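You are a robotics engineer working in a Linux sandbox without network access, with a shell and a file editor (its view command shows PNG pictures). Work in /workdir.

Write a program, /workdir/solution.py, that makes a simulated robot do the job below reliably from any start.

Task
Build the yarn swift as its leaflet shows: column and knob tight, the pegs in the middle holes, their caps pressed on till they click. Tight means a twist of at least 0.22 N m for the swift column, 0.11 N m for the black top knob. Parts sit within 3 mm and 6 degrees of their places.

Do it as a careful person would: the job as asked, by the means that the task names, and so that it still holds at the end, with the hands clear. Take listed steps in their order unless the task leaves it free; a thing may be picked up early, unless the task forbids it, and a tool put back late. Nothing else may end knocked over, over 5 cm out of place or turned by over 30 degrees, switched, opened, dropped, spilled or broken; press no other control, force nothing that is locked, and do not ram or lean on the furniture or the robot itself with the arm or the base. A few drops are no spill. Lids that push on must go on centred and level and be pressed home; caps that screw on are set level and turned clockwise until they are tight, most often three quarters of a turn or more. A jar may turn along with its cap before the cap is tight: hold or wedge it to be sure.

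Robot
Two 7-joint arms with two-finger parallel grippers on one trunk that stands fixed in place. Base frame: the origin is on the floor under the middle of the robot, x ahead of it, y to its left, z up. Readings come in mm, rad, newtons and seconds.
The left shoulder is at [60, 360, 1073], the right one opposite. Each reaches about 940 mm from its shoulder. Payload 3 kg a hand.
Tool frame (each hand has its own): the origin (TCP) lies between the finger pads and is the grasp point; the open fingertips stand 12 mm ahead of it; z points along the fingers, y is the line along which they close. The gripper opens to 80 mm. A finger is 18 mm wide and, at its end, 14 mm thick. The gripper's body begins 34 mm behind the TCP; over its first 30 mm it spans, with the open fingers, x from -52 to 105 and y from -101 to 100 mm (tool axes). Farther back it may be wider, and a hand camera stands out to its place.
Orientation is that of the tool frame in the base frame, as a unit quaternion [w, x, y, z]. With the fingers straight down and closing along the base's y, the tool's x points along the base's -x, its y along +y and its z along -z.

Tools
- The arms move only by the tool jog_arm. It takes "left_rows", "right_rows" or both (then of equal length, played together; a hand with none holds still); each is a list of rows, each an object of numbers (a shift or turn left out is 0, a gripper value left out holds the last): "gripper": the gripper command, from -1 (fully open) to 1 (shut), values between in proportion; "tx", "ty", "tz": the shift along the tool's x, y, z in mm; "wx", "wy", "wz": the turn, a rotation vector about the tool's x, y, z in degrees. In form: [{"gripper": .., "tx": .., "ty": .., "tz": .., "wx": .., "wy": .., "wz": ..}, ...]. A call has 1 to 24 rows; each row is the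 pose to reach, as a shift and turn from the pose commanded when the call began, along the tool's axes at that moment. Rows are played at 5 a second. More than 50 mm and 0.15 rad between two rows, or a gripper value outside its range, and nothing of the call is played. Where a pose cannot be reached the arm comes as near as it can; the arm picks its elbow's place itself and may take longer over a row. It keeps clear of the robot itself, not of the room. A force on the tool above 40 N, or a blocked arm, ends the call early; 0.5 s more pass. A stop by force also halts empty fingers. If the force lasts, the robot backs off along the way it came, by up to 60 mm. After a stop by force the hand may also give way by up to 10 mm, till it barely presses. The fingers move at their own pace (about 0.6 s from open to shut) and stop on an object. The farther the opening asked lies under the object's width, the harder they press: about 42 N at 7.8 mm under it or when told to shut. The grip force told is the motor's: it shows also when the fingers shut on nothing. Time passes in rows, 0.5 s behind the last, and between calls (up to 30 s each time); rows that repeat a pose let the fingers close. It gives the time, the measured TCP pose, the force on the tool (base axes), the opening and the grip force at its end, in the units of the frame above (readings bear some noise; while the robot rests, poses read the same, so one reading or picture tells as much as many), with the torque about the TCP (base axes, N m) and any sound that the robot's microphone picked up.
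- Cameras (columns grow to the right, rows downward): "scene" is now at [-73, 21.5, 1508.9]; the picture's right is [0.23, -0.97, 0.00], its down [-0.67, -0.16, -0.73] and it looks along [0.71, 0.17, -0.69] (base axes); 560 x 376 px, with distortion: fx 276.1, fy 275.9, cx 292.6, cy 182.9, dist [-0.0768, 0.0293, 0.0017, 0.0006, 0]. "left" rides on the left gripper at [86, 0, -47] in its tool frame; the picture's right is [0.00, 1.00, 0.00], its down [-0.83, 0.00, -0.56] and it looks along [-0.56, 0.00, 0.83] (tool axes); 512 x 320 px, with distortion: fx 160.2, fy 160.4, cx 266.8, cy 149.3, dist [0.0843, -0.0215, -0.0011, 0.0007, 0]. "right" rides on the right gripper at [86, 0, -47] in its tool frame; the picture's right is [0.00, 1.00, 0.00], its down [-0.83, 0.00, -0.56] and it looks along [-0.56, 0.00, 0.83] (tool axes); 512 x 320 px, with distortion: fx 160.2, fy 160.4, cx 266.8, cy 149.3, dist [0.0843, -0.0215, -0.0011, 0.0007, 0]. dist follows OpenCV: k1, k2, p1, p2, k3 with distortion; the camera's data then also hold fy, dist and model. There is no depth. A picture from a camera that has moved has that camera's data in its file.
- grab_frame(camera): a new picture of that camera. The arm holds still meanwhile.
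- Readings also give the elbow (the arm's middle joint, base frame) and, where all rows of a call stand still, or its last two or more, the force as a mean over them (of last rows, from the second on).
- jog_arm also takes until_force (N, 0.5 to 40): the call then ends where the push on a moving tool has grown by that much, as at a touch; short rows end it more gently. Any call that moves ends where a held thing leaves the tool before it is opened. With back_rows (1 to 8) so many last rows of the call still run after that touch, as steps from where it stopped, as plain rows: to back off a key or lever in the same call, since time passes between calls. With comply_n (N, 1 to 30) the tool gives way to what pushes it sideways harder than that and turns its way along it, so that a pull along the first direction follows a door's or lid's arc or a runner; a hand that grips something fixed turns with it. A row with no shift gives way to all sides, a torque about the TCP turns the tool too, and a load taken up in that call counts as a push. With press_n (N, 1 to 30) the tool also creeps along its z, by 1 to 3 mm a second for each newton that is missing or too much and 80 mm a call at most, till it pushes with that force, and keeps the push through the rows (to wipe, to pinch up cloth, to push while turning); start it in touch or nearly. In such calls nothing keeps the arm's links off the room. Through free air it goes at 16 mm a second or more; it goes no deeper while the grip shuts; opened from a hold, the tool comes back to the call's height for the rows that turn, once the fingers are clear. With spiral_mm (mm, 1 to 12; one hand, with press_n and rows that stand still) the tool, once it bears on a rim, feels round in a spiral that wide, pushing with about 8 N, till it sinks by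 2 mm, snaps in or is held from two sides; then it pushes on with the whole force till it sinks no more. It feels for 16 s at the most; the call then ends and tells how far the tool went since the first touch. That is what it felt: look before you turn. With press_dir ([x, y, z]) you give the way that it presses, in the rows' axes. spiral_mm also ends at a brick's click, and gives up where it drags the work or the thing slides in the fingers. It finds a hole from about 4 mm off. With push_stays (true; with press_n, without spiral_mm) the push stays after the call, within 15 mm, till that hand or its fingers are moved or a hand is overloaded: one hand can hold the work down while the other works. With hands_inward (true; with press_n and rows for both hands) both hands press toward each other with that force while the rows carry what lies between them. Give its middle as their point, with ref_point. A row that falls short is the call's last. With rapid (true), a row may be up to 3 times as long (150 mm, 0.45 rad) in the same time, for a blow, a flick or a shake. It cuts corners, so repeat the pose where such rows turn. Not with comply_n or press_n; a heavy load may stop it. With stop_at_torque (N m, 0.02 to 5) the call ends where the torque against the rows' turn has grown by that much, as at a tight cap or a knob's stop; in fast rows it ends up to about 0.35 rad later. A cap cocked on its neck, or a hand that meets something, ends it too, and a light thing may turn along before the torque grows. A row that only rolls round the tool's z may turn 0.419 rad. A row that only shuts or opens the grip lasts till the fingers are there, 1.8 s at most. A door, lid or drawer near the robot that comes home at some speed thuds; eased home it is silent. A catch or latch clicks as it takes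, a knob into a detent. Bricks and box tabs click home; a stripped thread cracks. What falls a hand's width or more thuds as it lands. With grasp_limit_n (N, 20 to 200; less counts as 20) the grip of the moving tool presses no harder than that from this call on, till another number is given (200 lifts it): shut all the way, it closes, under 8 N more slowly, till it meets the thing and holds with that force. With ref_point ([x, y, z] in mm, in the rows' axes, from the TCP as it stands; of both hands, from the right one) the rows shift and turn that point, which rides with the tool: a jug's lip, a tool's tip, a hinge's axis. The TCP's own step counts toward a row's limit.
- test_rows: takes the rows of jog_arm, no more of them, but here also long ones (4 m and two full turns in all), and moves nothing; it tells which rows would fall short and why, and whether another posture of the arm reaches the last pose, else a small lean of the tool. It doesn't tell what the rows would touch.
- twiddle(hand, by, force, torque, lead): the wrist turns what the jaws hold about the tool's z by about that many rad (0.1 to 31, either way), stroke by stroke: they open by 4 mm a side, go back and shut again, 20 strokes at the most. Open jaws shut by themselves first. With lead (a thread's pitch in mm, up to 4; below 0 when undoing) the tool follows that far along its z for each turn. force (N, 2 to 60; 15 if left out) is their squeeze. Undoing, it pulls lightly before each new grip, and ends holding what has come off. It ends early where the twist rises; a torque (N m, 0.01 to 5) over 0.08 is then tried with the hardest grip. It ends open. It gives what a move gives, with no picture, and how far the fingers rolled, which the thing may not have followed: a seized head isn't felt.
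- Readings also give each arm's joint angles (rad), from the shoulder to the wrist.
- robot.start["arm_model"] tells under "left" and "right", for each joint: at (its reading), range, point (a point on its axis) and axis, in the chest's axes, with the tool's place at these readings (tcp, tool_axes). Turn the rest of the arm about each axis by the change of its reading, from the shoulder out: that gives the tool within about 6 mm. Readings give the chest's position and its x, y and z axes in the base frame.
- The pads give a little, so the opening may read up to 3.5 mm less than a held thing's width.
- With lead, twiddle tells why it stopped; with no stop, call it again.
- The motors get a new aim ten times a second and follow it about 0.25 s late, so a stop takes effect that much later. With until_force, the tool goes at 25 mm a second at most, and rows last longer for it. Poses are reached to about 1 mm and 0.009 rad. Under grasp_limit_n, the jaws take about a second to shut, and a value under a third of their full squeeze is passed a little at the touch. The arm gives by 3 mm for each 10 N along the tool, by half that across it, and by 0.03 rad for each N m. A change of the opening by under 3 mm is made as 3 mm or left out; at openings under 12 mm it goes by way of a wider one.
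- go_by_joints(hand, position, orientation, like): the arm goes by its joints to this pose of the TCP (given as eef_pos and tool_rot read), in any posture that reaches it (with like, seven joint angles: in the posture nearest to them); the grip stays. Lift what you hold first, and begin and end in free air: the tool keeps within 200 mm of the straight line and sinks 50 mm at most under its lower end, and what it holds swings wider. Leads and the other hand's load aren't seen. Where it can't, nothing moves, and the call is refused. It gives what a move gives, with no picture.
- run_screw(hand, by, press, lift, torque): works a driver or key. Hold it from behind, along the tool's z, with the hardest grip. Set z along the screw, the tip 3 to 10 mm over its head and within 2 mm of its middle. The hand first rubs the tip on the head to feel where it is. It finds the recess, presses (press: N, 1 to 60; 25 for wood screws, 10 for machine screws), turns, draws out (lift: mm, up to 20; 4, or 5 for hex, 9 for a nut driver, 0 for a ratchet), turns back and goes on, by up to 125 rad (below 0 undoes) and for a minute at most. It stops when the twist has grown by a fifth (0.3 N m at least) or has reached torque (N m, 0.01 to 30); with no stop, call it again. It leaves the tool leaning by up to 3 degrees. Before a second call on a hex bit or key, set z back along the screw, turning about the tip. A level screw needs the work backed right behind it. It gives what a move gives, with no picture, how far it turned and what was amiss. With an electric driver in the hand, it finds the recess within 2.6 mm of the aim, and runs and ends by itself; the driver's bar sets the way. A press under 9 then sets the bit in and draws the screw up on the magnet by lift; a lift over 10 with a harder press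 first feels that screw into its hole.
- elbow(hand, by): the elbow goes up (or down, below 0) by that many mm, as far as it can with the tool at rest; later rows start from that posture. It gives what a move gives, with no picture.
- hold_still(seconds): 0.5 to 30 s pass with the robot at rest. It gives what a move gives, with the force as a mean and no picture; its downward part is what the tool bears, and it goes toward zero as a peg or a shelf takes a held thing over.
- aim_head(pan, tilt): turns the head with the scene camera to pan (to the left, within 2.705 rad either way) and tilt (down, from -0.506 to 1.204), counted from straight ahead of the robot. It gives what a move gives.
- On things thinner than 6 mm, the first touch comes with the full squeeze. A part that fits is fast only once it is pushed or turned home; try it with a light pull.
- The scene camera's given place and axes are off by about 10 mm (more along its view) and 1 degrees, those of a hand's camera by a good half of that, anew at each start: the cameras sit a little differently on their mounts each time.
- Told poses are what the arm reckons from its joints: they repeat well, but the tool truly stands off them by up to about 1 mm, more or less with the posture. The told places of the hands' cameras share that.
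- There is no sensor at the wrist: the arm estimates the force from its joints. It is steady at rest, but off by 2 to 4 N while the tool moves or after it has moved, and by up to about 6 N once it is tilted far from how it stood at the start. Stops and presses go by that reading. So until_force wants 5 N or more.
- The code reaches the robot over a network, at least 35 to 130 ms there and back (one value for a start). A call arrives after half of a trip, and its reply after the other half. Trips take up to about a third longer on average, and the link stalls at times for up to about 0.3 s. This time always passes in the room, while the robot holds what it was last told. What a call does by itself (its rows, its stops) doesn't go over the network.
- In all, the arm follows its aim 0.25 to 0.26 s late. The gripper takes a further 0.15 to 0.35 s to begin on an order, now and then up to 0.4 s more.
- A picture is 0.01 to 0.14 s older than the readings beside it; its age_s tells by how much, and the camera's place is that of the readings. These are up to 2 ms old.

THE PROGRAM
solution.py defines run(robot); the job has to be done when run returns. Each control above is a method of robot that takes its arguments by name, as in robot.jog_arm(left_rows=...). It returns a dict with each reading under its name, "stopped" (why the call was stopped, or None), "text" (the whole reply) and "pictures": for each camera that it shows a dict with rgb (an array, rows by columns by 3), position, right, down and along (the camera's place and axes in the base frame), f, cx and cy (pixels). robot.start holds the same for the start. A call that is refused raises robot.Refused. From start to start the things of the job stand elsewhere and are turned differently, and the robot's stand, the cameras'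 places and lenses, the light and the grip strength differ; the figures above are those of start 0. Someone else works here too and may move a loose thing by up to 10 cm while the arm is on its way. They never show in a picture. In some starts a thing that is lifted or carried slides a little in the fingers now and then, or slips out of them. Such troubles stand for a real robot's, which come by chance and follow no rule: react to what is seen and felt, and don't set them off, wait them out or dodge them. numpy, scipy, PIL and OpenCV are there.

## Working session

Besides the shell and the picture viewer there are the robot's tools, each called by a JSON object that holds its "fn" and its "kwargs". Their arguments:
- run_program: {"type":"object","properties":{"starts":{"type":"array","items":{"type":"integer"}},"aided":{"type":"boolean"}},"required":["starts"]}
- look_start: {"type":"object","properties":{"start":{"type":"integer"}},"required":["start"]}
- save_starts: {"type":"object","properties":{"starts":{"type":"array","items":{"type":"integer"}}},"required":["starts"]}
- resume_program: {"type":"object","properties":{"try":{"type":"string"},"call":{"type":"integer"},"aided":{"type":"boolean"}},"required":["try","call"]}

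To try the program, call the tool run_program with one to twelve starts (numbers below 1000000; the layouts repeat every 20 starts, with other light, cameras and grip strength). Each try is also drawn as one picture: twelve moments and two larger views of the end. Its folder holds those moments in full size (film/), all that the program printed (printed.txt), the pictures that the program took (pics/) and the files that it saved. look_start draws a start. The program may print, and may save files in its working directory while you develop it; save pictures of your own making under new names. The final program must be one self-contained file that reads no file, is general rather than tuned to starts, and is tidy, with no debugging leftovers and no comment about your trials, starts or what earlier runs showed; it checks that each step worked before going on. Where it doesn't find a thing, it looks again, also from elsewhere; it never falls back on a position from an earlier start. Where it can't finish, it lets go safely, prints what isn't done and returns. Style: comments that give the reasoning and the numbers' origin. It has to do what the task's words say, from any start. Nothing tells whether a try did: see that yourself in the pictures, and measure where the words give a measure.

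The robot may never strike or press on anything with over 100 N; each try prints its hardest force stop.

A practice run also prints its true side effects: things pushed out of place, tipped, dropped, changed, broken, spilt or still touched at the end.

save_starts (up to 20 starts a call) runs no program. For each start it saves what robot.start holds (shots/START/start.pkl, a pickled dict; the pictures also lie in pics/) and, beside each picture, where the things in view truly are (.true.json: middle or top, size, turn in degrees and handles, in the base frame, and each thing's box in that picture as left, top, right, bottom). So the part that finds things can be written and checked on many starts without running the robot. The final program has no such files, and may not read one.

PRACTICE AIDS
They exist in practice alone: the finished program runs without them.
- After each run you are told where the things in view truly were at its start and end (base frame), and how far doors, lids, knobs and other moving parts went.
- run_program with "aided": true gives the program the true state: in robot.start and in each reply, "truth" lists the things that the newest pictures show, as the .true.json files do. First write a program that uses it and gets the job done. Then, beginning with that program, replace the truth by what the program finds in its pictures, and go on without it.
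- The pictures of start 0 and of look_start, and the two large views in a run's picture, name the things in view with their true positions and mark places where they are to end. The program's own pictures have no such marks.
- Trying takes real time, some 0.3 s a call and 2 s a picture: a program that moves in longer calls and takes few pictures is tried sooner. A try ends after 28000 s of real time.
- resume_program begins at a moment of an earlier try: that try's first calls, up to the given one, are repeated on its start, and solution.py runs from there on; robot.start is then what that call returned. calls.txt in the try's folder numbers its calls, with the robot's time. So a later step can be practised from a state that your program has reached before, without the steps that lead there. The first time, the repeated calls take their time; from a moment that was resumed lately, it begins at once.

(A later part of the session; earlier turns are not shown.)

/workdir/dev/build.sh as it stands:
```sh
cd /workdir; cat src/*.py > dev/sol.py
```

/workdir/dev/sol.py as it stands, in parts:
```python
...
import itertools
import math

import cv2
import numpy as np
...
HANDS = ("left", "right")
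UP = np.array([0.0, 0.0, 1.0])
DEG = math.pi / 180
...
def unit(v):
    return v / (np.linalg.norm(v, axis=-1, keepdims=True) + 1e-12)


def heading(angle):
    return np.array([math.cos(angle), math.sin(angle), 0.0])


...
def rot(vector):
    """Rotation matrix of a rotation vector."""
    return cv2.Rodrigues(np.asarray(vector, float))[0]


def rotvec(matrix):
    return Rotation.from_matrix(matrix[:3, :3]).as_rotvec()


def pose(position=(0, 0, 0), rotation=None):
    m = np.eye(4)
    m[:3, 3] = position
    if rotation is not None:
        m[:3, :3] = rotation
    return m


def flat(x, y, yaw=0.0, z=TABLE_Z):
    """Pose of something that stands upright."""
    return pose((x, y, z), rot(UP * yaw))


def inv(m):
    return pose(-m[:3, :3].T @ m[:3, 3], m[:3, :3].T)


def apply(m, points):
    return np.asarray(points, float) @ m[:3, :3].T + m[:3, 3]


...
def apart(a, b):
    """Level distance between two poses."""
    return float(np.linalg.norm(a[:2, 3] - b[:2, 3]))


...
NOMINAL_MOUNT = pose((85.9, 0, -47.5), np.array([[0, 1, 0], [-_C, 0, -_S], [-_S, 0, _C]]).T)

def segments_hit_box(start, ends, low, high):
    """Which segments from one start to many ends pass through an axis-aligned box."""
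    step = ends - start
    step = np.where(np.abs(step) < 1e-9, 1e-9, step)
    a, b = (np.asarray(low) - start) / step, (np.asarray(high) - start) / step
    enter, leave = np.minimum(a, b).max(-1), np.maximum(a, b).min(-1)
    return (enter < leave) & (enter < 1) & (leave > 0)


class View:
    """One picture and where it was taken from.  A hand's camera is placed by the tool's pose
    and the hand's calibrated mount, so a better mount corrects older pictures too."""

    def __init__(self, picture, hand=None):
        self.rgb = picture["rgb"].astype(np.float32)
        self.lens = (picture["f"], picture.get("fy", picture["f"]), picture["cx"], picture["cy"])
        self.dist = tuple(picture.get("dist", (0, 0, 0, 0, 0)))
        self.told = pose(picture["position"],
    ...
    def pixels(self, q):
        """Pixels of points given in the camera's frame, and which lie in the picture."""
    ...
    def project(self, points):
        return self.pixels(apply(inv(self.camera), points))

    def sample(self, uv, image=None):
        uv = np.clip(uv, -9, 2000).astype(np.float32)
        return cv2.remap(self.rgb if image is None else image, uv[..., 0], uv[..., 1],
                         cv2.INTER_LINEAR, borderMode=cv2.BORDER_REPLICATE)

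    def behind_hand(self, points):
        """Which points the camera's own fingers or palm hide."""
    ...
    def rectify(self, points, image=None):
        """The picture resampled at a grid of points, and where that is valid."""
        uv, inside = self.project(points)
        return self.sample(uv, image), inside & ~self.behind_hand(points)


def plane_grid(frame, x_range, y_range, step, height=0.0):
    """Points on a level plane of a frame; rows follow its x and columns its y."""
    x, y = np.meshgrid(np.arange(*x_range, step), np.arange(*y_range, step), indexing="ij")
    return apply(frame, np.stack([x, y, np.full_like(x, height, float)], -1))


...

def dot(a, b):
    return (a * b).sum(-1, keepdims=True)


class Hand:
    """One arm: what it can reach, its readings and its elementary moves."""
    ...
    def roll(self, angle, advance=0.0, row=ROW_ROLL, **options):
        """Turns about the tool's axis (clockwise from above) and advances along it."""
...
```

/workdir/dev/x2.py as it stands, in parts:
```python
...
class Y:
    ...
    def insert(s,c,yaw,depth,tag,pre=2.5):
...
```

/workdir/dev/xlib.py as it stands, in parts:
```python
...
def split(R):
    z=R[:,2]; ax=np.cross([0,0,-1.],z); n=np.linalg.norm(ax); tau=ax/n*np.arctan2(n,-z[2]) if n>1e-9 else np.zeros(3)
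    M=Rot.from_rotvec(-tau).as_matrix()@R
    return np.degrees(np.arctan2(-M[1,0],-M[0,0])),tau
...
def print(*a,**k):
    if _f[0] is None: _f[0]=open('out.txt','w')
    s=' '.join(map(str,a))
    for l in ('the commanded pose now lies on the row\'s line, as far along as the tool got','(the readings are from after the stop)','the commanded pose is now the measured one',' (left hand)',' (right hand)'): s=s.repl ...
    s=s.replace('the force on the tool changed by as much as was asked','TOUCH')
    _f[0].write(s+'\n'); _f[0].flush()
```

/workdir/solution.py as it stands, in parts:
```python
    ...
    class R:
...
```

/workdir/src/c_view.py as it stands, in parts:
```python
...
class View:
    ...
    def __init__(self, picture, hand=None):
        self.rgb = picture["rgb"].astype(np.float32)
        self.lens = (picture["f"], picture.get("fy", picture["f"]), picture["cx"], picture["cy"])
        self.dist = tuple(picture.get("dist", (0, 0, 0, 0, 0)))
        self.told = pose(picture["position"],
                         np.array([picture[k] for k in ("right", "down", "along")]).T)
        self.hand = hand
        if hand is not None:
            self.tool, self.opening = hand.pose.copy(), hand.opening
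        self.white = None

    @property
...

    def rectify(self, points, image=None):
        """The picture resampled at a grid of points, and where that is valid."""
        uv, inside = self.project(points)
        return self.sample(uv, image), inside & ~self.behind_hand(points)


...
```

```bash
cd /workdir && cat > src/b_parts.py <<'E'


# ---------------------------------------------------------------------------- the parts

class Shape:
    """Samples of a part's edges, to be matched with pictures, and the solids that it is made
    of.  The origin lies under its middle; a bar runs along x."""

    def __init__(self):
        self.rows, self.solids = [], []

    def edges(self, points, tangents, first, second, marked=False, coloured=True):
        """Samples between two faces with these normals.  They show where one face is turned
        away; `marked` ones, such as the rim of a dark hole, show anyway."""
        columns = np.broadcast_arrays(points, tangents, first, second, [marked, coloured, 0.0])
        self.rows.append(np.stack(columns, -2).reshape(-1, 5, 3))
        table = np.concatenate(self.rows)
        self.points, self.tangents, self.first, self.second = table[:, :4].transpose(1, 0, 2)
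        self.marked, self.coloured = table[:, 4, :2].T > 0

    def lathe(self, profile, x=0.0, coloured=True):
        """Adds an upright round piece from its (radius, height) profile, bottom first."""
        turn = np.arange(32) * math.pi / 16
        out, before, after = (np.array([heading(a + d) for a in turn])
                              for d in (0, -math.pi / 32, math.pi / 32))
        around, centre = np.cross(UP, out), np.array([x, 0.0, 0.0])
        profile = np.array([(0, profile[0][1]), *profile, (0, profile[-1][1])], float)
        ways = unit(np.diff(profile, axis=0))
        for k in range(1, len(ways)):
            (r, z), (end_r, end_z), (a, b), (c, d) = *profile[k:k + 2], *ways[k - 1:k + 1]
            if a * d - b * c > 0:
                self.edges(centre + r * out + z * UP, around, b * out - a * UP, d * out - c * UP,
                           coloured=coloured)
            if end_z > z:
                for along in spaced(end_z - z, 2.5):
                    self.edges(centre + (r + along * c / d) * out + (z + along) * UP,
                               c * out + d * UP, d * before - c * UP, d * after - c * UP,
                               coloured=coloured)
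                r = (r + end_r) / 2
                self.solids.append((centre + (-r, -r, z), centre + (r, r, end_z), True))
        return self

    def bar(self, length, width, height, notch=0.0):
        """Adds a bar with a half-deep notch that wide, on top or (below 0) underneath."""
        end, side, gap = length / 2, width / 2, abs(notch) / 2
        outline = [(-end, 0), (end, 0), (end, height), (-end, height)]
        if notch:
            level = height if notch > 0 else 0
            cut = [(gap, level), (gap, height / 2), (-gap, height / 2), (-gap, level)]
            outline[3 if notch > 0 else 1:0] = cut if notch > 0 else cut[::-1]
            floor = height / 2 * (notch < 0)
            self.solids.append(((-gap, -side, floor), (gap, side, floor + height / 2), False))
        self.solids += [((-end, -side, 0), (-gap, side, height), False),
                        ((gap, -side, 0), (end, side, height), False)]
        corners, y = np.insert(np.array(outline, float), 1, 0, axis=1), np.array([0, 1.0, 0])
        steps = np.roll(corners, -1, 0) - corners
        normals = np.cross(unit(steps), -y)
        for k, corner in enumerate(corners):
            if np.dot(steps[k], normals[k - 1]) < 0:
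                self.edges(corner + np.outer(spaced(width, 4) - side, y), y, normals[k - 1],
                           normals[k], marked=notch > 0 and abs(corner[0]) < end)
            line = corner + np.outer(spaced(np.linalg.norm(steps[k]), 6), unit(steps[k]))
            for sign in (1, -1):
                self.edges(line + sign * side * y, unit(steps[k]), sign * y, normals[k])
        return self

    def holes(self, radius, height, *places):
        out = np.array([heading(a) for a in np.arange(12) * math.pi / 6])
        for x in places:
            self.edges((x, 0, height) + radius * out, np.cross(UP, out), UP, -out, marked=True)
        return self


def spaced(length, step):
    count = max(1, round(length / step))
    return (np.arange(count) + 0.5) * length / count


@dataclass(eq=False)
class Kind:
    name: str
    shape: Shape
    colour: str
    size: tuple          # length, width, height
    grip_height: float   # of the TCP over the part's bottom
    grip_width: float

    @property
    def is_bar(self):
        return self.size[0] > 100


# Sizes were measured in calibrated close pictures.  The fingertips stand 12 ahead of the TCP,
# so a grip height of 12.7 takes a flat part with the tips just off the table.  The bars that
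# lap over another one are held high, since the tips come down on that other bar.
HOLE_PLACES = [side * x for x in (85, 115, 145) for side in (1, -1)]
PEG_CIRCLE, RACK_PITCH = 115.0, 42.0
STUDDED_FOOT = Kind("studded foot", Shape().bar(240, 36, 22, 37).lathe([(4, 11), (4, 34)],
                                                                       coloured=False),
                    "orange", (240, 36, 22), 15, 36)
CROSS_FOOT = Kind("cross foot", Shape().bar(240, 36, 22, -37).holes(4.5, 22, 0),
                  "orange", (240, 36, 22), 23, 36)
COLUMN = Kind("column", Shape().lathe([(17, 0), (17, 12), (13, 22), (13, 28), (17, 37), (17, 40)])
              .lathe([(5, 40), (5, 71), (3, 71), (3, 80)], coloured=False),
              "brown", (34, 34, 80), 58, 10)
RING = Kind("white ring", Shape().lathe([(16, 0), (16, 6)]).holes(5.4, 6, 0),
            "white", (32, 32, 6), 12.7, 32)
PALE_ARM = Kind("pale arm", Shape().bar(320, 26, 20, 26.8).holes(4.4, 20, *HOLE_PLACES)
                .holes(5.4, 10, 0), "pale", (320, 26, 20), 12.7, 26)
DARK_ARM = Kind("dark arm", Shape().bar(320, 26, 20, -26.8).holes(4.4, 20, *HOLE_PLACES)
                .holes(5.4, 20, 0), "brown", (320, 26, 20), 20, 26)
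WASHER = Kind("brass washer", Shape().lathe([(12, 0), (12, 4)]).holes(5.4, 4, 0),
              "brass", (24, 24, 4), 12.5, 24)
KNOB = Kind("black knob", Shape().lathe([(11, 0), (11, 10), (16, 13), (16, 22), (11, 25)]),
            "black", (32, 32, 25), 22, 32)
PEG = Kind("peg", Shape().lathe([(4, 0), (4, 12), (7, 12), (7, 71), (4, 71), (4, 80)]),
           "pale", (14, 14, 80), 57, 14)
CAP = Kind("green cap", Shape().lathe([(9, 0), (12, 4), (12, 12), (9, 16), (4, 18)]),
           "green", (24, 24, 18), 13, 24)
RACK = Kind("peg rack", Shape().bar(170, 32, 18), "orange", (170, 32, 18), 0, 0)


@dataclass(eq=False)
class Thing:
    kind: Kind
    pose: np.ndarray

    @property
    def place(self):
        return self.pose[:3, 3]
E
python - <<'E'
import re
p='/workdir/src/a_head.py'; s=open(p).read()
s=s.replace("import math\n","import math\nfrom dataclasses import dataclass\n")
open(p,'w').write(s)
p='/workdir/src/b_parts.py'; s=open(p).read()
s=s.replace("""            outline[3 if notch > 0 else 1:0] = cut if notch > 0 else cut[::-1]
""","""            outline = (outline[:3] + cut + outline[3:] if notch > 0
                       else outline[:1] + cut[::-1] + outline[1:])
""")
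open(p,'w').write(s)
E
cat > src/d_fit.py <<'E'


# ---------------------------------------------------------------------------- fitting shapes

def hidden_by(thing, eye, points, grow):
    """Which points a thing, grown by so much, hides from the eye."""
    into = inv(thing.pose)
    eye, points = apply(into, eye), apply(into, points)
    hidden = np.zeros(len(points), bool)
    length, width, height = thing.kind.size
    near = segments_hit_box(eye, points, (-length / 2 - grow, -width / 2 - grow, -grow),
                            (length / 2 + grow, width / 2 + grow, height + 12 + grow))
    if near.any():
        for low, high, is_round in thing.kind.shape.solids:
            hidden[near] |= segments_hit_box(eye, points[near], np.subtract(low, grow),
                                             np.add(high, grow), is_round)
    return hidden


class Outline:
    """The edge samples of a thing that should show in a view: where they are in the room and
    in the picture, and which way is out of the thing there."""

    def __init__(self, view, thing, scene):
        shape, camera = thing.kind.shape, view.camera
        sight = unit(apply(inv(thing.pose), camera[:3, 3]) - shape.points)
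        facing = np.array([(sight * n).sum(1) for n in (shape.first, shape.second)])
        index = np.flatnonzero((facing.max(0) > 0) & ((facing.min(0) < 0) | shape.marked))
        points = apply(thing.pose, shape.points[index])
        out = unit(shape.first + shape.second)[index] @ thing.pose[:3, :3].T
        uv, keep = view.project(points)
        keep &= ~view.behind_hand(points)
        for other in scene:
            if other is not thing:
                keep[keep] = ~hidden_by(other, camera[:3, 3], (points + 1.5 * out)[keep], 0.8)
        keep[keep] = ~hidden_by(thing, camera[:3, 3], (points + 0.5 * out)[keep], 0.0)
        self.view, self.points, self.uv = view, points[keep], uv[keep]
        self.index = index = index[keep]
        self.coloured = shape.coloured[index]
        # How the picture's point moves with the point in the room, in pixels per mm.
        self.slope = np.stack([view.project(self.points + axis)[0]
                               - view.project(self.points - axis)[0]
                               for axis in np.eye(3) / 2], -1)
        along, out = (np.einsum("nij,nj->ni", self.slope, v)
                      for v in (shape.tangents[index] @ thing.pose[:3, :3].T, out[keep]))
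        across = unit(along)[:, ::-1] * (1, -1)
        rim = shape.marked[index] & (facing.min(0)[index] > 0)
        # At a rim seen from the open side, the top face lies opposite to the wall's normal.
        wall = np.where((shape.first[index, 2] > 0.5)[:, None], shape.second[index],
                        shape.first[index]) @ thing.pose[:3, :3].T
        out[rim] = np.einsum("nij,nj->ni", self.slope, wall)[rim]
        self.normal = across * np.sign(dot(across, out))

    def measure(self, reach):
        """How far out of the drawn outline the picture's edge lies, and a weight for that."""
        steps = np.arange(-reach - 1, reach + 1.01, 0.25)
        line = self.uv[:, None] + steps[:, None] * self.normal[:, None]
        along = (self.normal[:, ::-1] * (1, -1))[:, None]
        profile = sum(self.view.sample(line + k * along) for k in (-1, 0, 1)) / 3
        change = np.linalg.norm(profile[:, 6:] - profile[:, :-6], axis=2)
        steps = steps[3:-3]
        middle = change[:, 1:-1]
        peak = (middle >= change[:, :-2]) & (middle > change[:, 2:])
        best = (middle * peak * np.exp(-0.5 * (steps[1:-1] / (0.8 * reach)) ** 2)).argmax(1)
        rows = np.arange(len(best))
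        a, b, c = (change[rows, best + k] for k in range(3))
        offset = steps[best + 1] + 0.125 * np.clip((a - c) / (a - 2 * b + c - 1e-6), -2, 2)
        return offset, peak[rows, best] * b ** 2 / (b ** 2 + 20 ** 2)


def moved(m, step, frame):
    """A pose after a shift and turn given in some frame."""
    return frame @ pose(step[:3], rot(step[3:])) @ inv(frame) @ m


def levers(outline, frame):
    """Outward motion of the outline's pixels for each shift and turn in a frame."""
    push = np.einsum("ni,nij->nj", outline.normal, outline.slope) @ frame[:3, :3]
    return np.hstack([push, np.cross(apply(inv(frame), outline.points), push)])


def adjust(views, groups, scene, play, hand=None, reaches=(3, 2, 2, 1.5)):
    """Moves rigid groups of things till their outlines lie on the pictures' edges.  `play` is
    how far each may be off, as three shifts and three turns in its first thing's frame.  With
    a hand, its camera's mount is fitted as well.  Returns what doubt is left, in that form."""
    mount_play = np.array([6, 6, 6, DEG, DEG, DEG]) * (hand is not None)
    # The last unknown is how much blur fattens every outline, in pixels.
    scale = np.concatenate([*[play] * len(groups), mount_play, [0.15]])
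    total = np.zeros(len(scale))
    for reach in reaches:
        rows, offsets, weights = [np.zeros((0, len(scale)))], [[]], [[]]
        for view, (k, group) in itertools.product(views, enumerate(groups)):
            for thing in group:
                outline = Outline(view, thing, scene)
                if len(outline.uv):
                    row = np.zeros((len(outline.uv), len(scale)))
                    row[:, 6 * k:6 * k + 6] = levers(outline, group[0].pose)
                    row[:, -7:-1] = -levers(outline, view.camera) * (view.hand is hand)
                    row[:, -1] = 1
                    offset, weight = outline.measure(reach)
                    rows.append(row * scale)
                    offsets.append(offset)
                    weights.append(weight)
        rows, offsets, weights = map(np.concatenate, (rows, offsets, weights))
        total[-1], step = 0, np.zeros(len(scale))
        for spread in (reach, reach / 2, reach / 4, reach / 4):
            # Edges scatter by about 0.2 px, but neighbours err alike: 0.5 px allows for that.
            weight = weights / (1 + ((offsets - rows @ step) / spread) ** 2) ** 2 / 0.5 ** 2
            normal = (rows.T * weight) @ rows + np.eye(len(scale))
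            step = np.linalg.solve(normal, rows.T @ (weight * offsets) - total)
        total += step
        step *= scale
        for k, group in enumerate(groups):
            frame = group[0].pose
            for thing in group:
                thing.pose = moved(thing.pose, step[6 * k:6 * k + 6], frame)
        if hand is not None:
            hand.mount = moved(hand.mount, step[-7:-1], hand.mount)
    return (np.sqrt(np.diag(np.linalg.inv(normal))) * scale)[:6]
E
python - <<'E'
p='/workdir/src/c_view.py'; s=open(p).read()
old=s[s.index("def segments_hit_box"):s.index("class View")]
new='''def segments_hit_box(start, ends, low, high, is_round=False):
    """Which segments from one start to many ends pass through an axis-aligned box, or through
    the upright cylinder inside it."""
    step = ends - start
    step = np.where(np.abs(step) < 1e-9, 1e-9, step)
    a, b = (np.asarray(low) - start) / step, (np.asarray(high) - start) / step
    enter, leave = np.minimum(a, b).max(-1).clip(0), np.maximum(a, b).min(-1).clip(None, 1)
    hit = enter < leave
    if is_round:
        start, step = (start - np.add(low, high) / 2)[:2], step[..., :2]
        nearest = np.clip(-(step @ start) / (step ** 2).sum(-1), enter, leave)
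        hit &= np.linalg.norm(start + nearest[..., None] * step, axis=-1) < (high[0] - low[0]) / 2
    return hit


'''
s=s.replace(old,new); open(p,'w').write(s)
p='/workdir/src/g_arm.py'; s=open(p).read()
d='''def dot(a, b):
    return (a * b).sum(-1, keepdims=True)


'''
s=s.replace(d,''); open(p,'w').write(s)
p='/workdir/src/a_head.py'; s=open(p).read()
s=s.replace("def heading(",d+"def heading("); open(p,'w').write(s)
E
cat > dev/vt.py <<'E'
# vision test helpers
import sys,time,pickle
sys.path.insert(0,'/workdir/dev')
from sol import *
np.set_printoptions(precision=2,suppress=True,linewidth=170)
KN={'studded':STUDDED_FOOT,'cross':CROSS_FOOT,'white':RING,'brass':WASHER,'pale':PALE_ARM,'dark':DARK_ARM,'skein':PEG,'swift':COLUMN,'black':KNOB,'green':CAP}
class H:
    def __init__(s,name): s.name=name; s.mount=NOMINAL_MOUNT.copy()
    def read(s,d):
        h=s.name; q=d[h+'_tool_rot']; s.pose=pose(d[h+'_eef_pos'],Rotation.from_quat([*q[1:],q[0]]).as_matrix()); s.opening=d[h+'_opening']; return s
def load(f):
    Hs={h:H(h) for h in HANDS}; V=[]; S=[]
    for tag,c,d,last in pickle.load(open(f,'rb')):
        if tag=='start':
            S=[View(d['pictures']['scene'])]+[View(d['pictures'][h],Hs[h].read(d)) for h in HANDS]; S[0].truth=d.get('truth'); continue
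        v=View(d['pictures'][c],None if c=='scene' else Hs[c].read(last)); v.tag=tag; v.truth=d.get('truth'); V.append(v)
    return Hs,S,V
def true_things(*truths):
    out=[]
    for T in truths:
        for t in T or []:
            k=KN.get(t['name'].split()[0])
            if k is None: continue
            p=flat(*t['centre'][:2],t['yaw']*DEG,t['foot_top_z'][0])
            if not any(o.kind is k and apart(o.pose,p)<6 for o in out): out.append(Thing(k,p))
    return out
def rack_of(things):
    P=np.array([t.place for t in things if t.kind is PEG]); d=P[P[:,0].argmax()]-P[P[:,0].argmin()]
    return Thing(RACK,flat(*P.mean(0)[:2],math.atan2(d[1],d[0])))
def draw(v,things,scene=None,k=3,box=None):
    im=cv2.resize(v.rgb.clip(0,255).astype(np.uint8),None,fx=k,fy=k,interpolation=cv2.INTER_CUBIC)
    for t in things:
        o=Outline(v,t,scene or things)
        for p,n in zip(o.uv,o.normal):
            q=((p+.5)*k-.5).round().astype(int); im[q[1],q[0]]=(0,255,255)
            if k>4: cv2.circle(im,tuple(q.tolist()),1,(0,255,255),-1); r=(q+n*4).round().astype(int); cv2.circle(im,tuple(r.tolist()),0,(255,0,255),-1)
    return im
def save(name,ims,cols):
    h=max(i.shape[0] for i in ims); w=max(i.shape[1] for i in ims); W=np.zeros((h*-(-len(ims)//cols),w*cols,3),np.uint8)
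    for k,i in enumerate(ims): W[k//cols*h:k//cols*h+i.shape[0],k%cols*w:k%cols*w+i.shape[1]]=i
    cv2.imwrite('/workdir/view/'+name,W[...,::-1])
FLAT=np.array([5,5,0,0,0,3*DEG])
def mount_err(h): return np.r_[h.mount[:3,3]-NOMINAL_MOUNT[:3,3],rotvec(inv(NOMINAL_MOUNT)@h.mount)/DEG]
E
cat > dev/t_cal.py <<'E'
from vt import *
res={}
for s in (100,104,105,108,111,112):
    Hs,S,V=load(f'../runs/023_start{s}/log.pkl'); T=true_things(S[0].truth,*[v.truth for v in V]); T.append(rack_of(T)); T0=[t.pose.copy() for t in T]
    for h in Hs.values():
        t0=time.time(); W=[v for v in V if v.hand is h]
        adjust(W,[[t] for t in T if t.kind.is_bar and t.kind is not RACK],T,FLAT,h,reaches=(10,8,5,3,2,2))
        print(s,h.name,len(W),mount_err(h),'%.1fs'%(time.time()-t0))
        print('    ',*[(t.place-p[:3,3])[:2].round(1) for t,p in zip(T,T0) if t.kind.is_bar])
    W=[v for v in V if v.hand]
    for t in T: adjust(W,[[t]],T,FLAT)
    print('    ',*[t.kind.name[:3]+str((t.place-p[:3,3])[:2].round(1)) for t,p in zip(T,T0)])
    res[s]=({n:h.mount for n,h in Hs.items()},[(t.kind.name,t.pose) for t in T])
    if s==100: save('a.png',[draw(V[k],T,k=2)[::-1,::-1] for k in (3,5,9,12)],2)
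pickle.dump(res,open('cal.pkl','wb'))
E
cd dev && bash build.sh && python t_cal.py
```

```text
100 left 7 [ 1.84  0.3  -1.2  -0.07 -0.33 -0.5 ] 1.3s
     [-0.6  0.3] [-1.4 -0.1] [0.  0.5] [-0.6  1.3] [0. 0.]
100 right 7 [-3.88  0.22 14.19 -0.94  0.61  0.97] 1.0s
     [0.7 0.9] [0.4 0.4] [ 1.3 -3.9] [0.9 2.5] [0. 0.]
     stu[-0.1  0.5] cro[0.2 0.2] whi[-0.8  0.7] bra[-0.1  0.5] pal[ 0.2 -3.4] dar[-0.2  1.7] peg[-0.4  0.4] peg[0.  0.3] peg[-0.2  0.3] peg[0.3 0.3] col[ 0.1 -0. ] bla[0.1 0.1] gre[ 0.8 -0.2] gre[0.6 0.1] gre[-0.3  0.2] gre[-1.5 -0.7] bla[-2.7  4.9] peg[-1.5  0. ]
104 left 7 [ 3.43  1.2   0.   -0.07 -0.09 -0.19] 1.4s
     [ 0.2 -0.3] [-0.1  0.5] [-0.2  0. ] [0.2 0.2] [0. 0.]
104 right 7 [10.94  1.48 -6.27 -0.52  0.36  0.3 ] 1.1s
     [ 0.7 -1.2] [ 0.8 -0.2] [7.5 4.5] [ 6.5 15.3] [0. 0.]
     stu[ 0.2 -0.7] cro[0.2 0.2] whi[-0.3 -0.1] bra[-0.6 -0.6] pal[6. 6.] dar[ 5.8 16.9] peg[ 0.7 -0. ] peg[0.1 0. ] peg[0.2 0.1] peg[-0.7  0. ] col[-0.2 -0.2] bla[-1.   0.7] gre[0.4 0.2] gre[0.6 0.1] gre[-0.8  0.4] gre[-1.1  0.9] peg[-1.9  0.9]
105 left 7 [-4.6  -4.65  1.72 -0.24  0.25  0.09] 1.0s
     [0.2 1. ] [0.1 0.3] [0.6 0.7] [0.7 1. ] [0. 0.]
105 right 7 [-4.58  3.4  -5.78  1.17 -0.09 -2.25] 0.9s
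     [-5.4  0.5] [3.8 2. ] [-9.4  1.3] [-12.4  -0.8] [0. 0.]
     stu[-5.8  0.8] cro[3.8 1.9] whi[0.4 0.9] bra[0.7 0. ] pal[-8.   0.9] dar[-8.4  0.1] peg[-0.3  0.8] peg[0.3 1.8] peg[0.2 1.4] peg[-0.1  1.8] col[-0.6  1.5] bla[ 1.1 -0.5] gre[0.2 2.2] gre[0.9 0.6] gre[-0.3  1.1] gre[-0.7  1.1] peg[-1.5  0.6]
108 left 7 [-2.82 -0.6   3.82 -0.11 -0.85  0.37] 0.9s
     [-0.8  0.1] [-1.1  0.3] [-0.   0.1] [-0.6 -0.4] [0. 0.]
108 right 7 [-5.86  5.33  5.99  0.25  0.4  -0.12] 0.7s
     [-0.3  0.6] [ 0.4 -0.1] [0.4 1.2] [-0.4  1.3] [0. 0.]
     stu[-0.7  0.1] cro[ 0.2 -0. ] whi[-0.3  1.2] bra[0.3 0. ] pal[-0.1  0.2] dar[-0.6 -0.2] peg[-0.  -0.5] peg[ 0.2 -0.1] peg[-0.1 -0.2] peg[-0.7  1.1] col[-1.7  1.4] bla[-0.4  1.1] gre[-0.1  0.4] gre[ 0.  -0.3] gre[-1.2  0.1] gre[-2.3  1.6] peg[-0.6  0.4]
111 left 7 [-6.03 -0.03  5.92 -0.04  0.73  0.56] 0.8s
     [ 0.1 -1.7] [ 1.4 -2.2] [0.5 0.3] [-0.1  0.7] [0. 0.]
111 right 7 [  0.23  -4.51 -14.56   0.1    0.55  -0.  ] 0.6s
     [-0.  -0.5] [ 0.4 -0.9] [9.3 8.5] [19.6 16.3] [0. 0.]
     stu[-0.2 -1.2] cro[ 0.6 -1.1] whi[ 0.7 -0.6] bra[ 0.6 -0.5] pal[9.2 8. ] dar[20.  16.5] peg[ 0.8 -0.1] peg[ 0.5 -0.5] peg[-0.  -0.7] peg[ 0.8 -0.3] col[ 0.4 -0.6] bla[ 1.7 -0.9] gre[ 1.  -0.4] gre[ 1.1 -0.5] gre[ 0.3 -0.7] gre[ 0.2 -0.1] peg[-0.6  0.8]
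112 left 7 [ 1.7  -0.58  1.34 -0.18 -0.   -0.4 ] 0.9s
     [-0.   0.4] [-0.1 -0.8] [0.5 0.3] [-0.3  0.1] [0. 0.]
112 right 7 [ 2.7  -1.57 -9.73 -0.51 -0.44 -0.34] 0.7s
     [0.1 0.4] [-0.2 -0.1] [0.8 0.5] [0. 0.] [0. 0.]
     stu[0.1 0.4] cro[-0.1 -0.2] whi[-0.3 -0.1] bra[0.1 0.1] pal[0.6 0.2] dar[-0.2  0. ] peg[-0.5 -0. ] peg[-0.5  0.3] peg[-0.3 -0. ] peg[-0.5  0.2] col[-0.5 -0.6] bla[0.1 0. ] gre[-0.2  0.3] gre[-0.2  0.1] gre[-1.4 -0.2] gre[-0.6 -0.3] peg[ 1.6 -0.7]
```

```bash
cd /workdir/dev && cat > t_col.py <<'E'
from vt import *
C=pickle.load(open('corners.pkl','rb'))
data={}; res={}
for s in (100,104,105,108,111,112):
    Hs,S,V=load(f'../runs/023_start{s}/log.pkl'); T=true_things(*[v.truth for v in V[::-1]]); T.append(rack_of(T))
    for h in Hs.values():
        W=[v for v in V if v.hand is h]
        if h.name=='right' and s in(100,104,111,112): h.mount[:3,3]+={100:(-4,0,14),104:(10,1,-6),111:(0,-4,-14),112:(3,-2,-10)}[s]
        G=[[t] for t in T if t.kind is not RACK]
        adjust(W,G,T,FLAT*.02,h,reaches=(10,8,5,3))
        adjust(W,G,T,FLAT*.2,h)
        print(s,h.name,mount_err(h))
        for v in W:
            g=plane_grid(C[s%20],(10,360),(10,660),8); im,ok=v.rectify(g); w=np.median(im[ok],0)
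            f=lambda c:np.log(c+8)-np.log(w+8)
            keep=ok.copy()
            for t in T: keep[keep]=~hidden_by(t,v.camera[:3,3],g[keep],4)
            data.setdefault('table',[]).append((s,f(im[keep])))
            for t in T:
                o=Outline(v,t,T)
                if len(o.uv)>3 and np.linalg.norm(t.place-v.camera[:3,3])<380:
                    c=v.sample((o.uv-2*o.normal)[None])[0][o.coloured]; data.setdefault(t.kind.name,[]).append((s,f(c)))
            if v in(W[0],W[4]): print('   white',w)
    res[s]=({n:h.mount for n,h in Hs.items()},[(t.kind.name,t.pose) for t in T])
pickle.dump(res,open('cal.pkl','wb')); pickle.dump(data,open('col.pkl','wb'))
col={'table':(128,128,128),'studded foot':(255,100,0),'cross foot':(255,150,0),'white ring':(0,160,255),'brass washer':(255,0,255),'pale arm':(200,200,0),'peg':(160,160,60),'dark arm':(120,50,20),'column':(200,0,0),'black knob':(0,0,0),'green cap':(0,170,0)}
im=np.full((700,1500,3),255,np.uint8)
for n,c in col.items():
    X=np.concatenate([x for s,x in data[n]]); X=X[np.random.permutation(len(X))[:2500]]
    u=X[:,0]-X[:,1]; v=X[:,1]-X[:,2]; w=X.mean(1)
    print(n,len(X),*[np.percentile(a,[10,50,90]) for a in(u,v,w)])
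    for a,b,d in zip(u,v,w):
        cv2.circle(im,(int(200+a*450),int(620-b*400)),1,c,-1); cv2.circle(im,(int(900+(a+b)*280),int(220-d*250)),1,c,-1)
save('a.png',[im],1)
E
python t_col.py
```

```text
100 left [ 1.9   0.25 -1.16 -0.07 -0.28 -0.64]
   white [108.57  88.35  76.66]
   white [109.6   89.21  75.56]
100 right [-4.86 -0.09 13.97 -0.73  0.73  0.92]
   white [140.92 126.17 106.5 ]
   white [134.42 118.41  99.27]
104 left [ 3.23  1.2   0.07 -0.06 -0.06 -0.27]
   white [112.52 103.18  93.44]
   white [119.7  113.28  95.92]
104 right [10.4   1.23 -6.91 -0.41  0.44  0.14]
   white [137.13 127.35 109.26]
   white [133.55 120.41  86.62]
105 left [-4.58 -4.69  1.73 -0.24  0.25  0.08]
   white [115.    94.83  73.38]
   white [117.39  94.62  68.54]
105 right [  3.25   1.78 -15.05   0.01  -0.13  -0.58]
   white [113.    93.53  69.88]
   white [107.9   86.77  61.72]
108 left [-2.93 -0.94  3.91 -0.13 -0.72  0.21]
   white [143.36 127.97 113.01]
   white [144.53 123.69 109.49]
108 right [-6.52  5.09  6.01  0.28  0.4  -0.08]
   white [121.94 108.97  96.12]
   white [135.49 109.81  92.78]
111 left [-6.1  -0.19  5.84 -0.02  0.75  0.59]
   white [127.63 114.79  91.27]
   white [150.64 145.45 119.74]
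111 right [  1.09  -3.33 -15.02  -0.18   0.31  -0.19]
   white [139.42 127.37 101.64]
   white [150.29 137.12 110.01]
112 left [ 1.9  -0.36  1.57 -0.25 -0.04 -0.4 ]
   white [97.   81.93 73.5 ]
   white [106.52  87.73  74.27]
112 right [ 2.49 -1.59 -9.94 -0.51 -0.39 -0.43]
   white [92.93 79.53 67.36]
   white [92.92 75.91 61.48]
table 2500 [-0.18 -0.1  -0.04] [-0.12 -0.06  0.01] [-0.36  0.08  0.35]
studded foot 2500 [0.23 0.33 0.43] [0.22 0.39 0.5 ] [-0.89 -0.09  0.09]
cross foot 2500 [0.24 0.36 0.44] [0.24 0.41 0.51] [-0.6  -0.12  0.04]
white ring 2500 [-0.17 -0.1  -0.04] [-0.13 -0.07 -0.02] [0.32 0.61 0.79]
brass washer 1881 [-0.05  0.15  0.24] [0.2  0.65 0.88] [-0.6  -0.23  0.48]
pale arm 2500 [-0.08  0.01  0.2 ] [0.05 0.15 0.33] [-0.81  0.41  0.56]
peg 2500 [-0.05  0.03  0.16] [0.04 0.14 0.3 ] [-0.2   0.37  0.57]
dark arm 2500 [0.06 0.26 0.38] [-0.    0.2   0.32] [-1.88 -0.64  0.04]
column 1185 [0.15 0.29 0.39] [0.07 0.18 0.29] [-1.49 -0.98 -0.66]
black knob 1138 [-0.15 -0.08 -0.  ] [-0.19 -0.09  0.01] [-1.77 -1.27 -0.86]
green cap 2500 [-0.53 -0.44 -0.33] [0.3  0.44 0.54] [-1.01 -0.47 -0.03]
```

View /workdir/view/a.png

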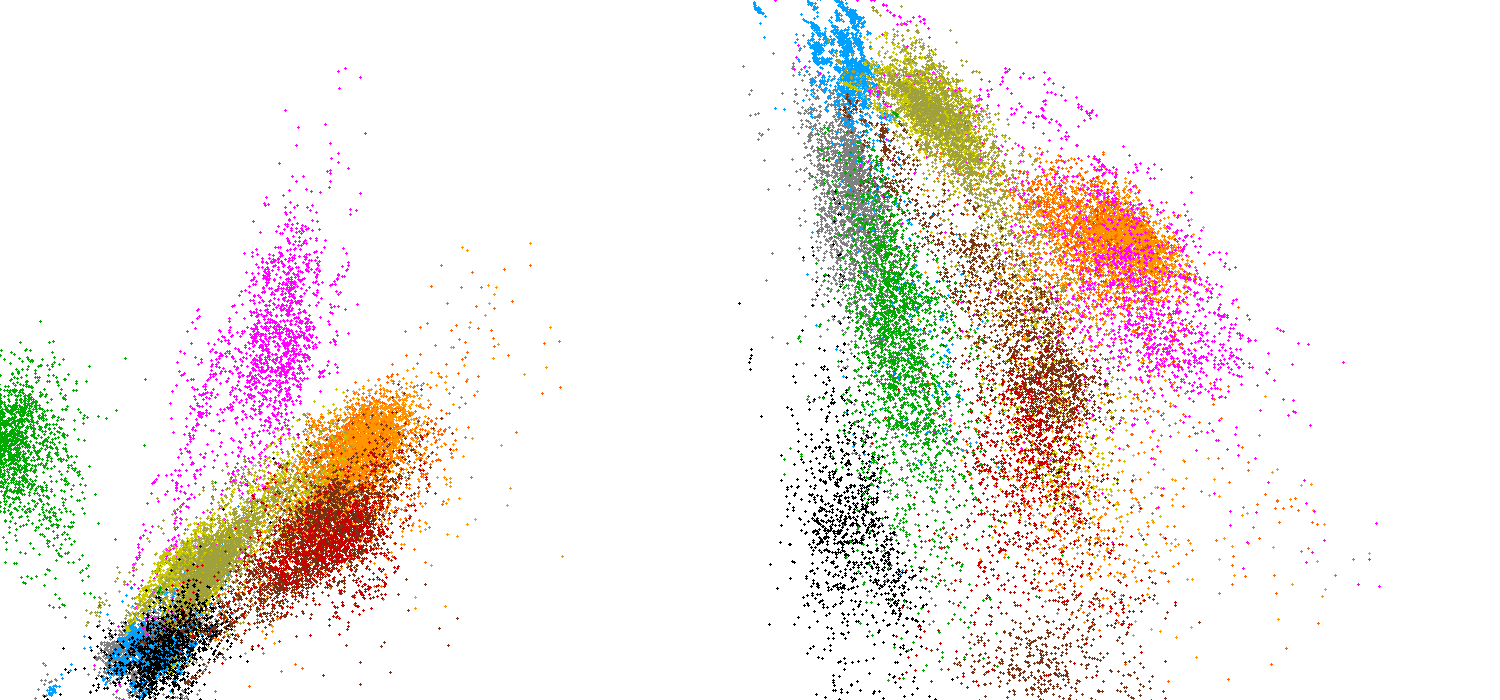

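```bash
cd /workdir/dev && python - <<'E'
p='/workdir/src/c_view.py'; s=open(p).read()
s=s.replace('''        self.white = None
''','''        self.colours = None
''')
s=s.replace('''    def rectify(self''','''    def classify(self, bench):
        """Sorts the pixels into the parts' colours.  The bench's grey top is the reference for
        exposure and colour cast; it is the least reddish half of what lies in its outline."""
        light = np.log(self.rgb + 8)
        tones = np.stack([light[..., 0] - light[..., 1], light[..., 1] - light[..., 2],
                          light.mean(-1)], -1)
        top, valid = self.rectify(plane_grid(bench, (10, 360), (10, 660), 6), tones)
        top = top[valid] if valid.sum() > 30 else tones.reshape(-1, 3)
        self.tones = tones = tones - np.median(top[top[:, 0] < np.percentile(top[:, 0], 45)], 0)
        fits = {name: (1 + (((tones - middle) / spread) ** 2).sum(-1) / 8) ** -6
                for name, (middle, spread) in COLOURS.items()}
        total = sum(fits.values()) + 2e-3
        self.colours = {name: (fit / total).astype(np.float32) for name, fit in fits.items()}
        return self

    def rectify(self''')
s=s.replace('''

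def segments_hit_box''','''
# Middle and spread of log(R/G), log(G/B) and log brightness, all against the bench's top.
COLOURS = {"top": ((0.01, 0.01, -0.12), (0.05, 0.06, 0.32)),
           "white": ((0.0, 0.0, 0.6), (0.05, 0.06, 0.2)),
           "pale": ((0.12, 0.21, 0.35), (0.06, 0.08, 0.3)),
           "orange": ((0.46, 0.47, -0.15), (0.08, 0.1, 0.25)),
           "brown": ((0.39, 0.26, -0.85), (0.09, 0.09, 0.35)),
           "brass": ((0.24, 0.75, -0.2), (0.08, 0.2, 0.45)),
           "black": ((0.01, -0.03, -1.35), (0.07, 0.08, 0.35)),
           "green": ((-0.33, 0.5, -0.5), (0.1, 0.13, 0.45))}


def segments_hit_box''',1)
open(p,'w').write(s)
E
bash build.sh; cat > t_col2.py <<'E'
from vt import *
C=pickle.load(open('corners.pkl','rb')); R=pickle.load(open('cal.pkl','rb')); K={k.name:k for k in [*KN.values(),RACK]}
pal={'top':(110,110,110),'white':(255,255,255),'pale':(230,220,130),'orange':(255,110,0),'brown':(130,30,30),'brass':(255,0,255),'black':(0,0,255),'green':(0,200,0)}
data={}; ims=[]
for s in R:
    Hs,S,V=load(f'../runs/023_start{s}/log.pkl'); T=[Thing(K[n],p) for n,p in R[s][1]]
    for n,h in Hs.items(): h.mount=R[s][0][n]
    for j,v in enumerate(V[:-1]):
        t0=time.time(); v.classify(C[s%20]); dt=time.time()-t0
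        if j in(1,9): ims.append(sum(v.colours[n][...,None]*np.array(c) for n,c in pal.items()).astype(np.uint8)[::-1,::-1])
        for t in T:
            o=Outline(v,t,T)
            if len(o.uv)>3 and np.linalg.norm(t.place-v.camera[:3,3])<380:
                m=o.coloured&(t.kind.shape.points[o.index,2]>1)
                data.setdefault(t.kind.name,[]).append(v.sample((o.uv-2*o.normal)[None],v.tones)[0][m])
print(dt)
for n,X in data.items():
    X=np.concatenate(X); print(n,*[np.percentile(a,[10,50,90]) for a in X.T])
save('a.png',ims,3)
E
python t_col2.py
```

```text
0.11615443229675293
white ring [0.01 0.02 0.04] [-0.04 -0.01  0.01] [0.34 0.46 0.65]
pale arm [0.05 0.11 0.17] [0.07 0.19 0.26] [-0.04  0.28  0.41]
studded foot [0.35 0.46 0.55] [0.34 0.49 0.57] [-0.55 -0.22 -0.03]
cross foot [0.41 0.49 0.56] [0.4  0.52 0.6 ] [-0.47 -0.26 -0.1 ]
peg [0.09 0.15 0.28] [0.13 0.23 0.4 ] [-0.38  0.2   0.42]
green cap [-0.4  -0.33 -0.23] [0.4  0.52 0.62] [-1.18 -0.61 -0.16]
peg rack [0.21 0.45 0.55] [0.14 0.4  0.53] [-0.91 -0.46 -0.16]
brass washer [0.06 0.27 0.35] [0.27 0.73 0.94] [-0.73 -0.35  0.33]
dark arm [0.11 0.37 0.46] [0.02 0.24 0.36] [-1.06 -0.65  0.01]
column [0.33 0.42 0.48] [0.21 0.3  0.4 ] [-1.59 -1.12 -0.78]
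black knob [-0.01  0.03  0.1 ] [-0.05  0.01  0.09] [-1.72 -1.34 -0.9 ]
```

View /workdir/view/a.png

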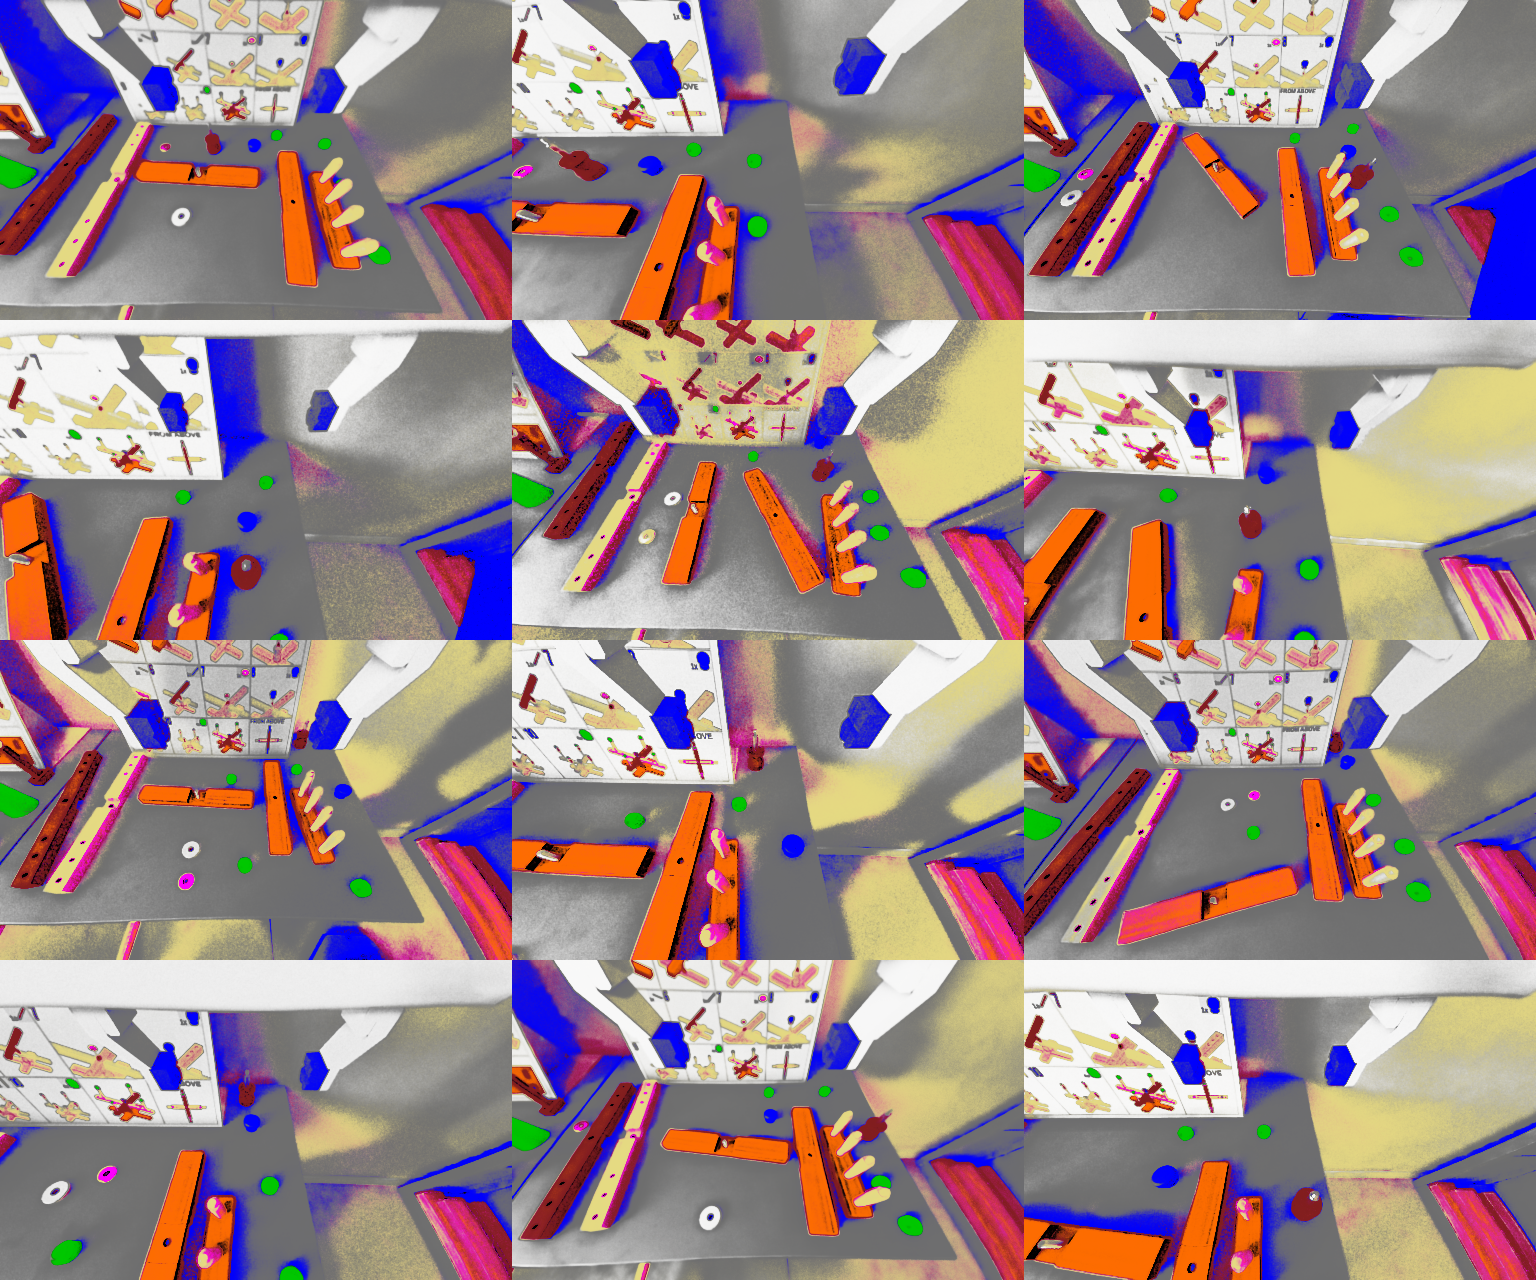

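```bash
cd /workdir/dev && cat > t_prof.py <<'E'
from vt import *
R=pickle.load(open('cal.pkl','rb')); K={k.name:k for k in [*KN.values(),RACK]}
best={}; resid={}
for s in R:
    Hs,S,V=load(f'../runs/023_start{s}/log.pkl'); T=[Thing(K[n],p) for n,p in R[s][1]]
    for n,h in Hs.items(): h.mount=R[s][0][n]
    for t in T: adjust(V[:-1],[[t]],T,FLAT*.3,reaches=(2,1.5))
    for v in V[:-1]:
        for t in T:
            o=Outline(v,t,T); d=np.linalg.norm(t.place-v.camera[:3,3])
            if len(o.uv)<10 or d>330: continue
            best.setdefault(t.kind.name,[]).append((d/len(o.uv)**.5,v,t,T,o.uv.mean(0)))
            off,w=o.measure(2.5); mm=off/np.linalg.norm(np.einsum('ni,nij->nj',o.normal,o.slope),axis=1)
            sh=t.kind.shape
            for i,m,ww in zip(o.index,mm,w):
                P=sh.points[i]
                if t.kind.is_bar:
                    key=('hole',) if sh.marked[i] and abs(sh.second[i,2])<.1 and abs(P[1])<6 and abs(abs(P[0])-16)>4 else (('end' if abs(P[0])>t.kind.size[0]/2-.1 else 'notch' if abs(P[0])<20 else 'side'),int(P[2]>t.kind.size[2]-.1)-int(P[2]<.1))
                else: key=(round(np.hypot(*P[:2])),round(P[2]/(1 if t.kind.size[2]<30 else 4))*(1 if t.kind.size[2]<30 else 4))
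                if ww>.4: resid.setdefault(t.kind.name,{}).setdefault(key,[]).append(m)
for n,d in resid.items(): print(n,*['%s:%.2f(%d)'%(str(k).replace(' ',''),np.median(v),len(v)) for k,v in sorted(d.items(),key=lambda kv:kv[0][::-1] if not K[n].is_bar else kv[0]) if len(v)>8])
ims=[]
for n in ('green cap','black knob','column','peg','peg rack'):
    for _,v,t,T,c in sorted(best[n],key=lambda b:b[0])[:12:3]:
        r={'peg':50,'column':50,'peg rack':100}.get(n,25); k=300//(2*r) if r<100 else 3
        im=draw(v,[t],T,k=k); im=cv2.getRectSubPix(im,(2*r*k,2*r*k),tuple(c*k)); ims.append(cv2.resize(im,(300,300),interpolation=cv2.INTER_AREA)[::-1,::-1])
save('a.png',[ims[i*4+j] for j in range(4) for i in range(5)],5)
E
python t_prof.py
```

```text
studded foot ('end',-1):-1.00(104) ('end',0):-0.34(281) ('end',1):-0.12(530) ('notch',-1):-0.86(212) ('notch',0):-0.22(685) ('notch',1):-0.16(1742) ('side',-1):-0.89(1158) ('side',1):-0.18(1434)
white ring (16,0):-0.78(536) (16,2):-0.27(80) (16,4):-0.15(80) (5,6):0.69(487) (16,6):-0.20(699)
brass washer (12,0):-0.49(423) (12,1):-0.38(56) (12,3):-0.45(55) (5,4):0.41(341) (12,4):-0.40(456)
pale arm ('end',0):-0.37(78) ('end',1):0.13(190) ('hole',):0.43(1703) ('notch',-1):-0.21(109) ('notch',0):-0.15(197) ('notch',1):0.14(375) ('side',-1):0.09(403) ('side',1):0.11(964)
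column (17,0):-0.76(264) (17,4):-0.27(31) (17,8):-0.26(58) (16,12):0.48(18) (17,12):-0.05(79) (16,16):0.57(12) (16,32):0.07(15) (16,36):0.00(21) (17,36):0.04(89) (5,40):-1.97(12) (17,40):-0.22(257) (5,44):-0.95(17) (5,48):-0.24(44) (5,52):-0.03(23) (5,56):-0.10(50) (5,60):-0.14(51) (5,64):-0.13(27) (5,68):-0.17(52) (3,72):-0.30(26) (5,72):-0.41(139) (3,76):-0.18(53) (3,80):-0.51(204)
cross foot ('end',-1):-0.47(27) ('end',0):-0.31(220) ('end',1):-0.13(536) ('hole',):0.33(486) ('notch',-1):-0.87(35) ('notch',0):-0.61(222) ('notch',1):0.06(265) ('side',-1):-0.87(821) ('side',1):-0.03(1341)
dark arm ('end',0):-0.28(72) ('end',1):-0.03(132) ('hole',):0.31(1127) ('notch',-1):-0.26(38) ('notch',0):-0.13(15) ('notch',1):-0.24(88) ('side',-1):-0.11(453) ('side',1):-0.09(527)
peg (7,12):-0.19(220) (7,16):-0.15(223) (7,20):-0.08(449) (7,24):-0.03(465) (7,28):-0.02(233) (7,32):-0.02(468) (7,36):-0.02(470) (7,40):-0.00(233) (7,44):0.01(468) (7,48):0.01(232) (7,52):0.00(468) (7,56):0.00(470) (7,60):0.03(233) (7,64):0.03(462) (7,68):0.05(460) (4,72):-0.37(208) (7,72):0.27(1315) (4,76):-0.10(422) (4,80):-0.24(1989)
green cap (11,3):1.14(86) (12,4):0.42(668) (12,5):-0.15(116) (12,8):-0.19(115) (12,11):-0.21(124) (12,12):-0.16(542) (11,13):-0.15(10) (9,16):0.23(420)
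peg rack ('end',-1):-1.22(25) ('end',0):-1.68(78) ('end',1):-0.95(190) ('notch',-1):-0.90(115) ('notch',1):-0.63(128) ('side',-1):-0.98(385) ('side',1):-0.66(431)
black knob (11,0):-0.18(213) (11,1):0.48(13) (16,13):-0.61(191) (16,14):-0.42(31) (16,16):-0.21(30) (16,19):-0.27(29) (16,21):-0.29(29) (16,22):-0.36(200)
```

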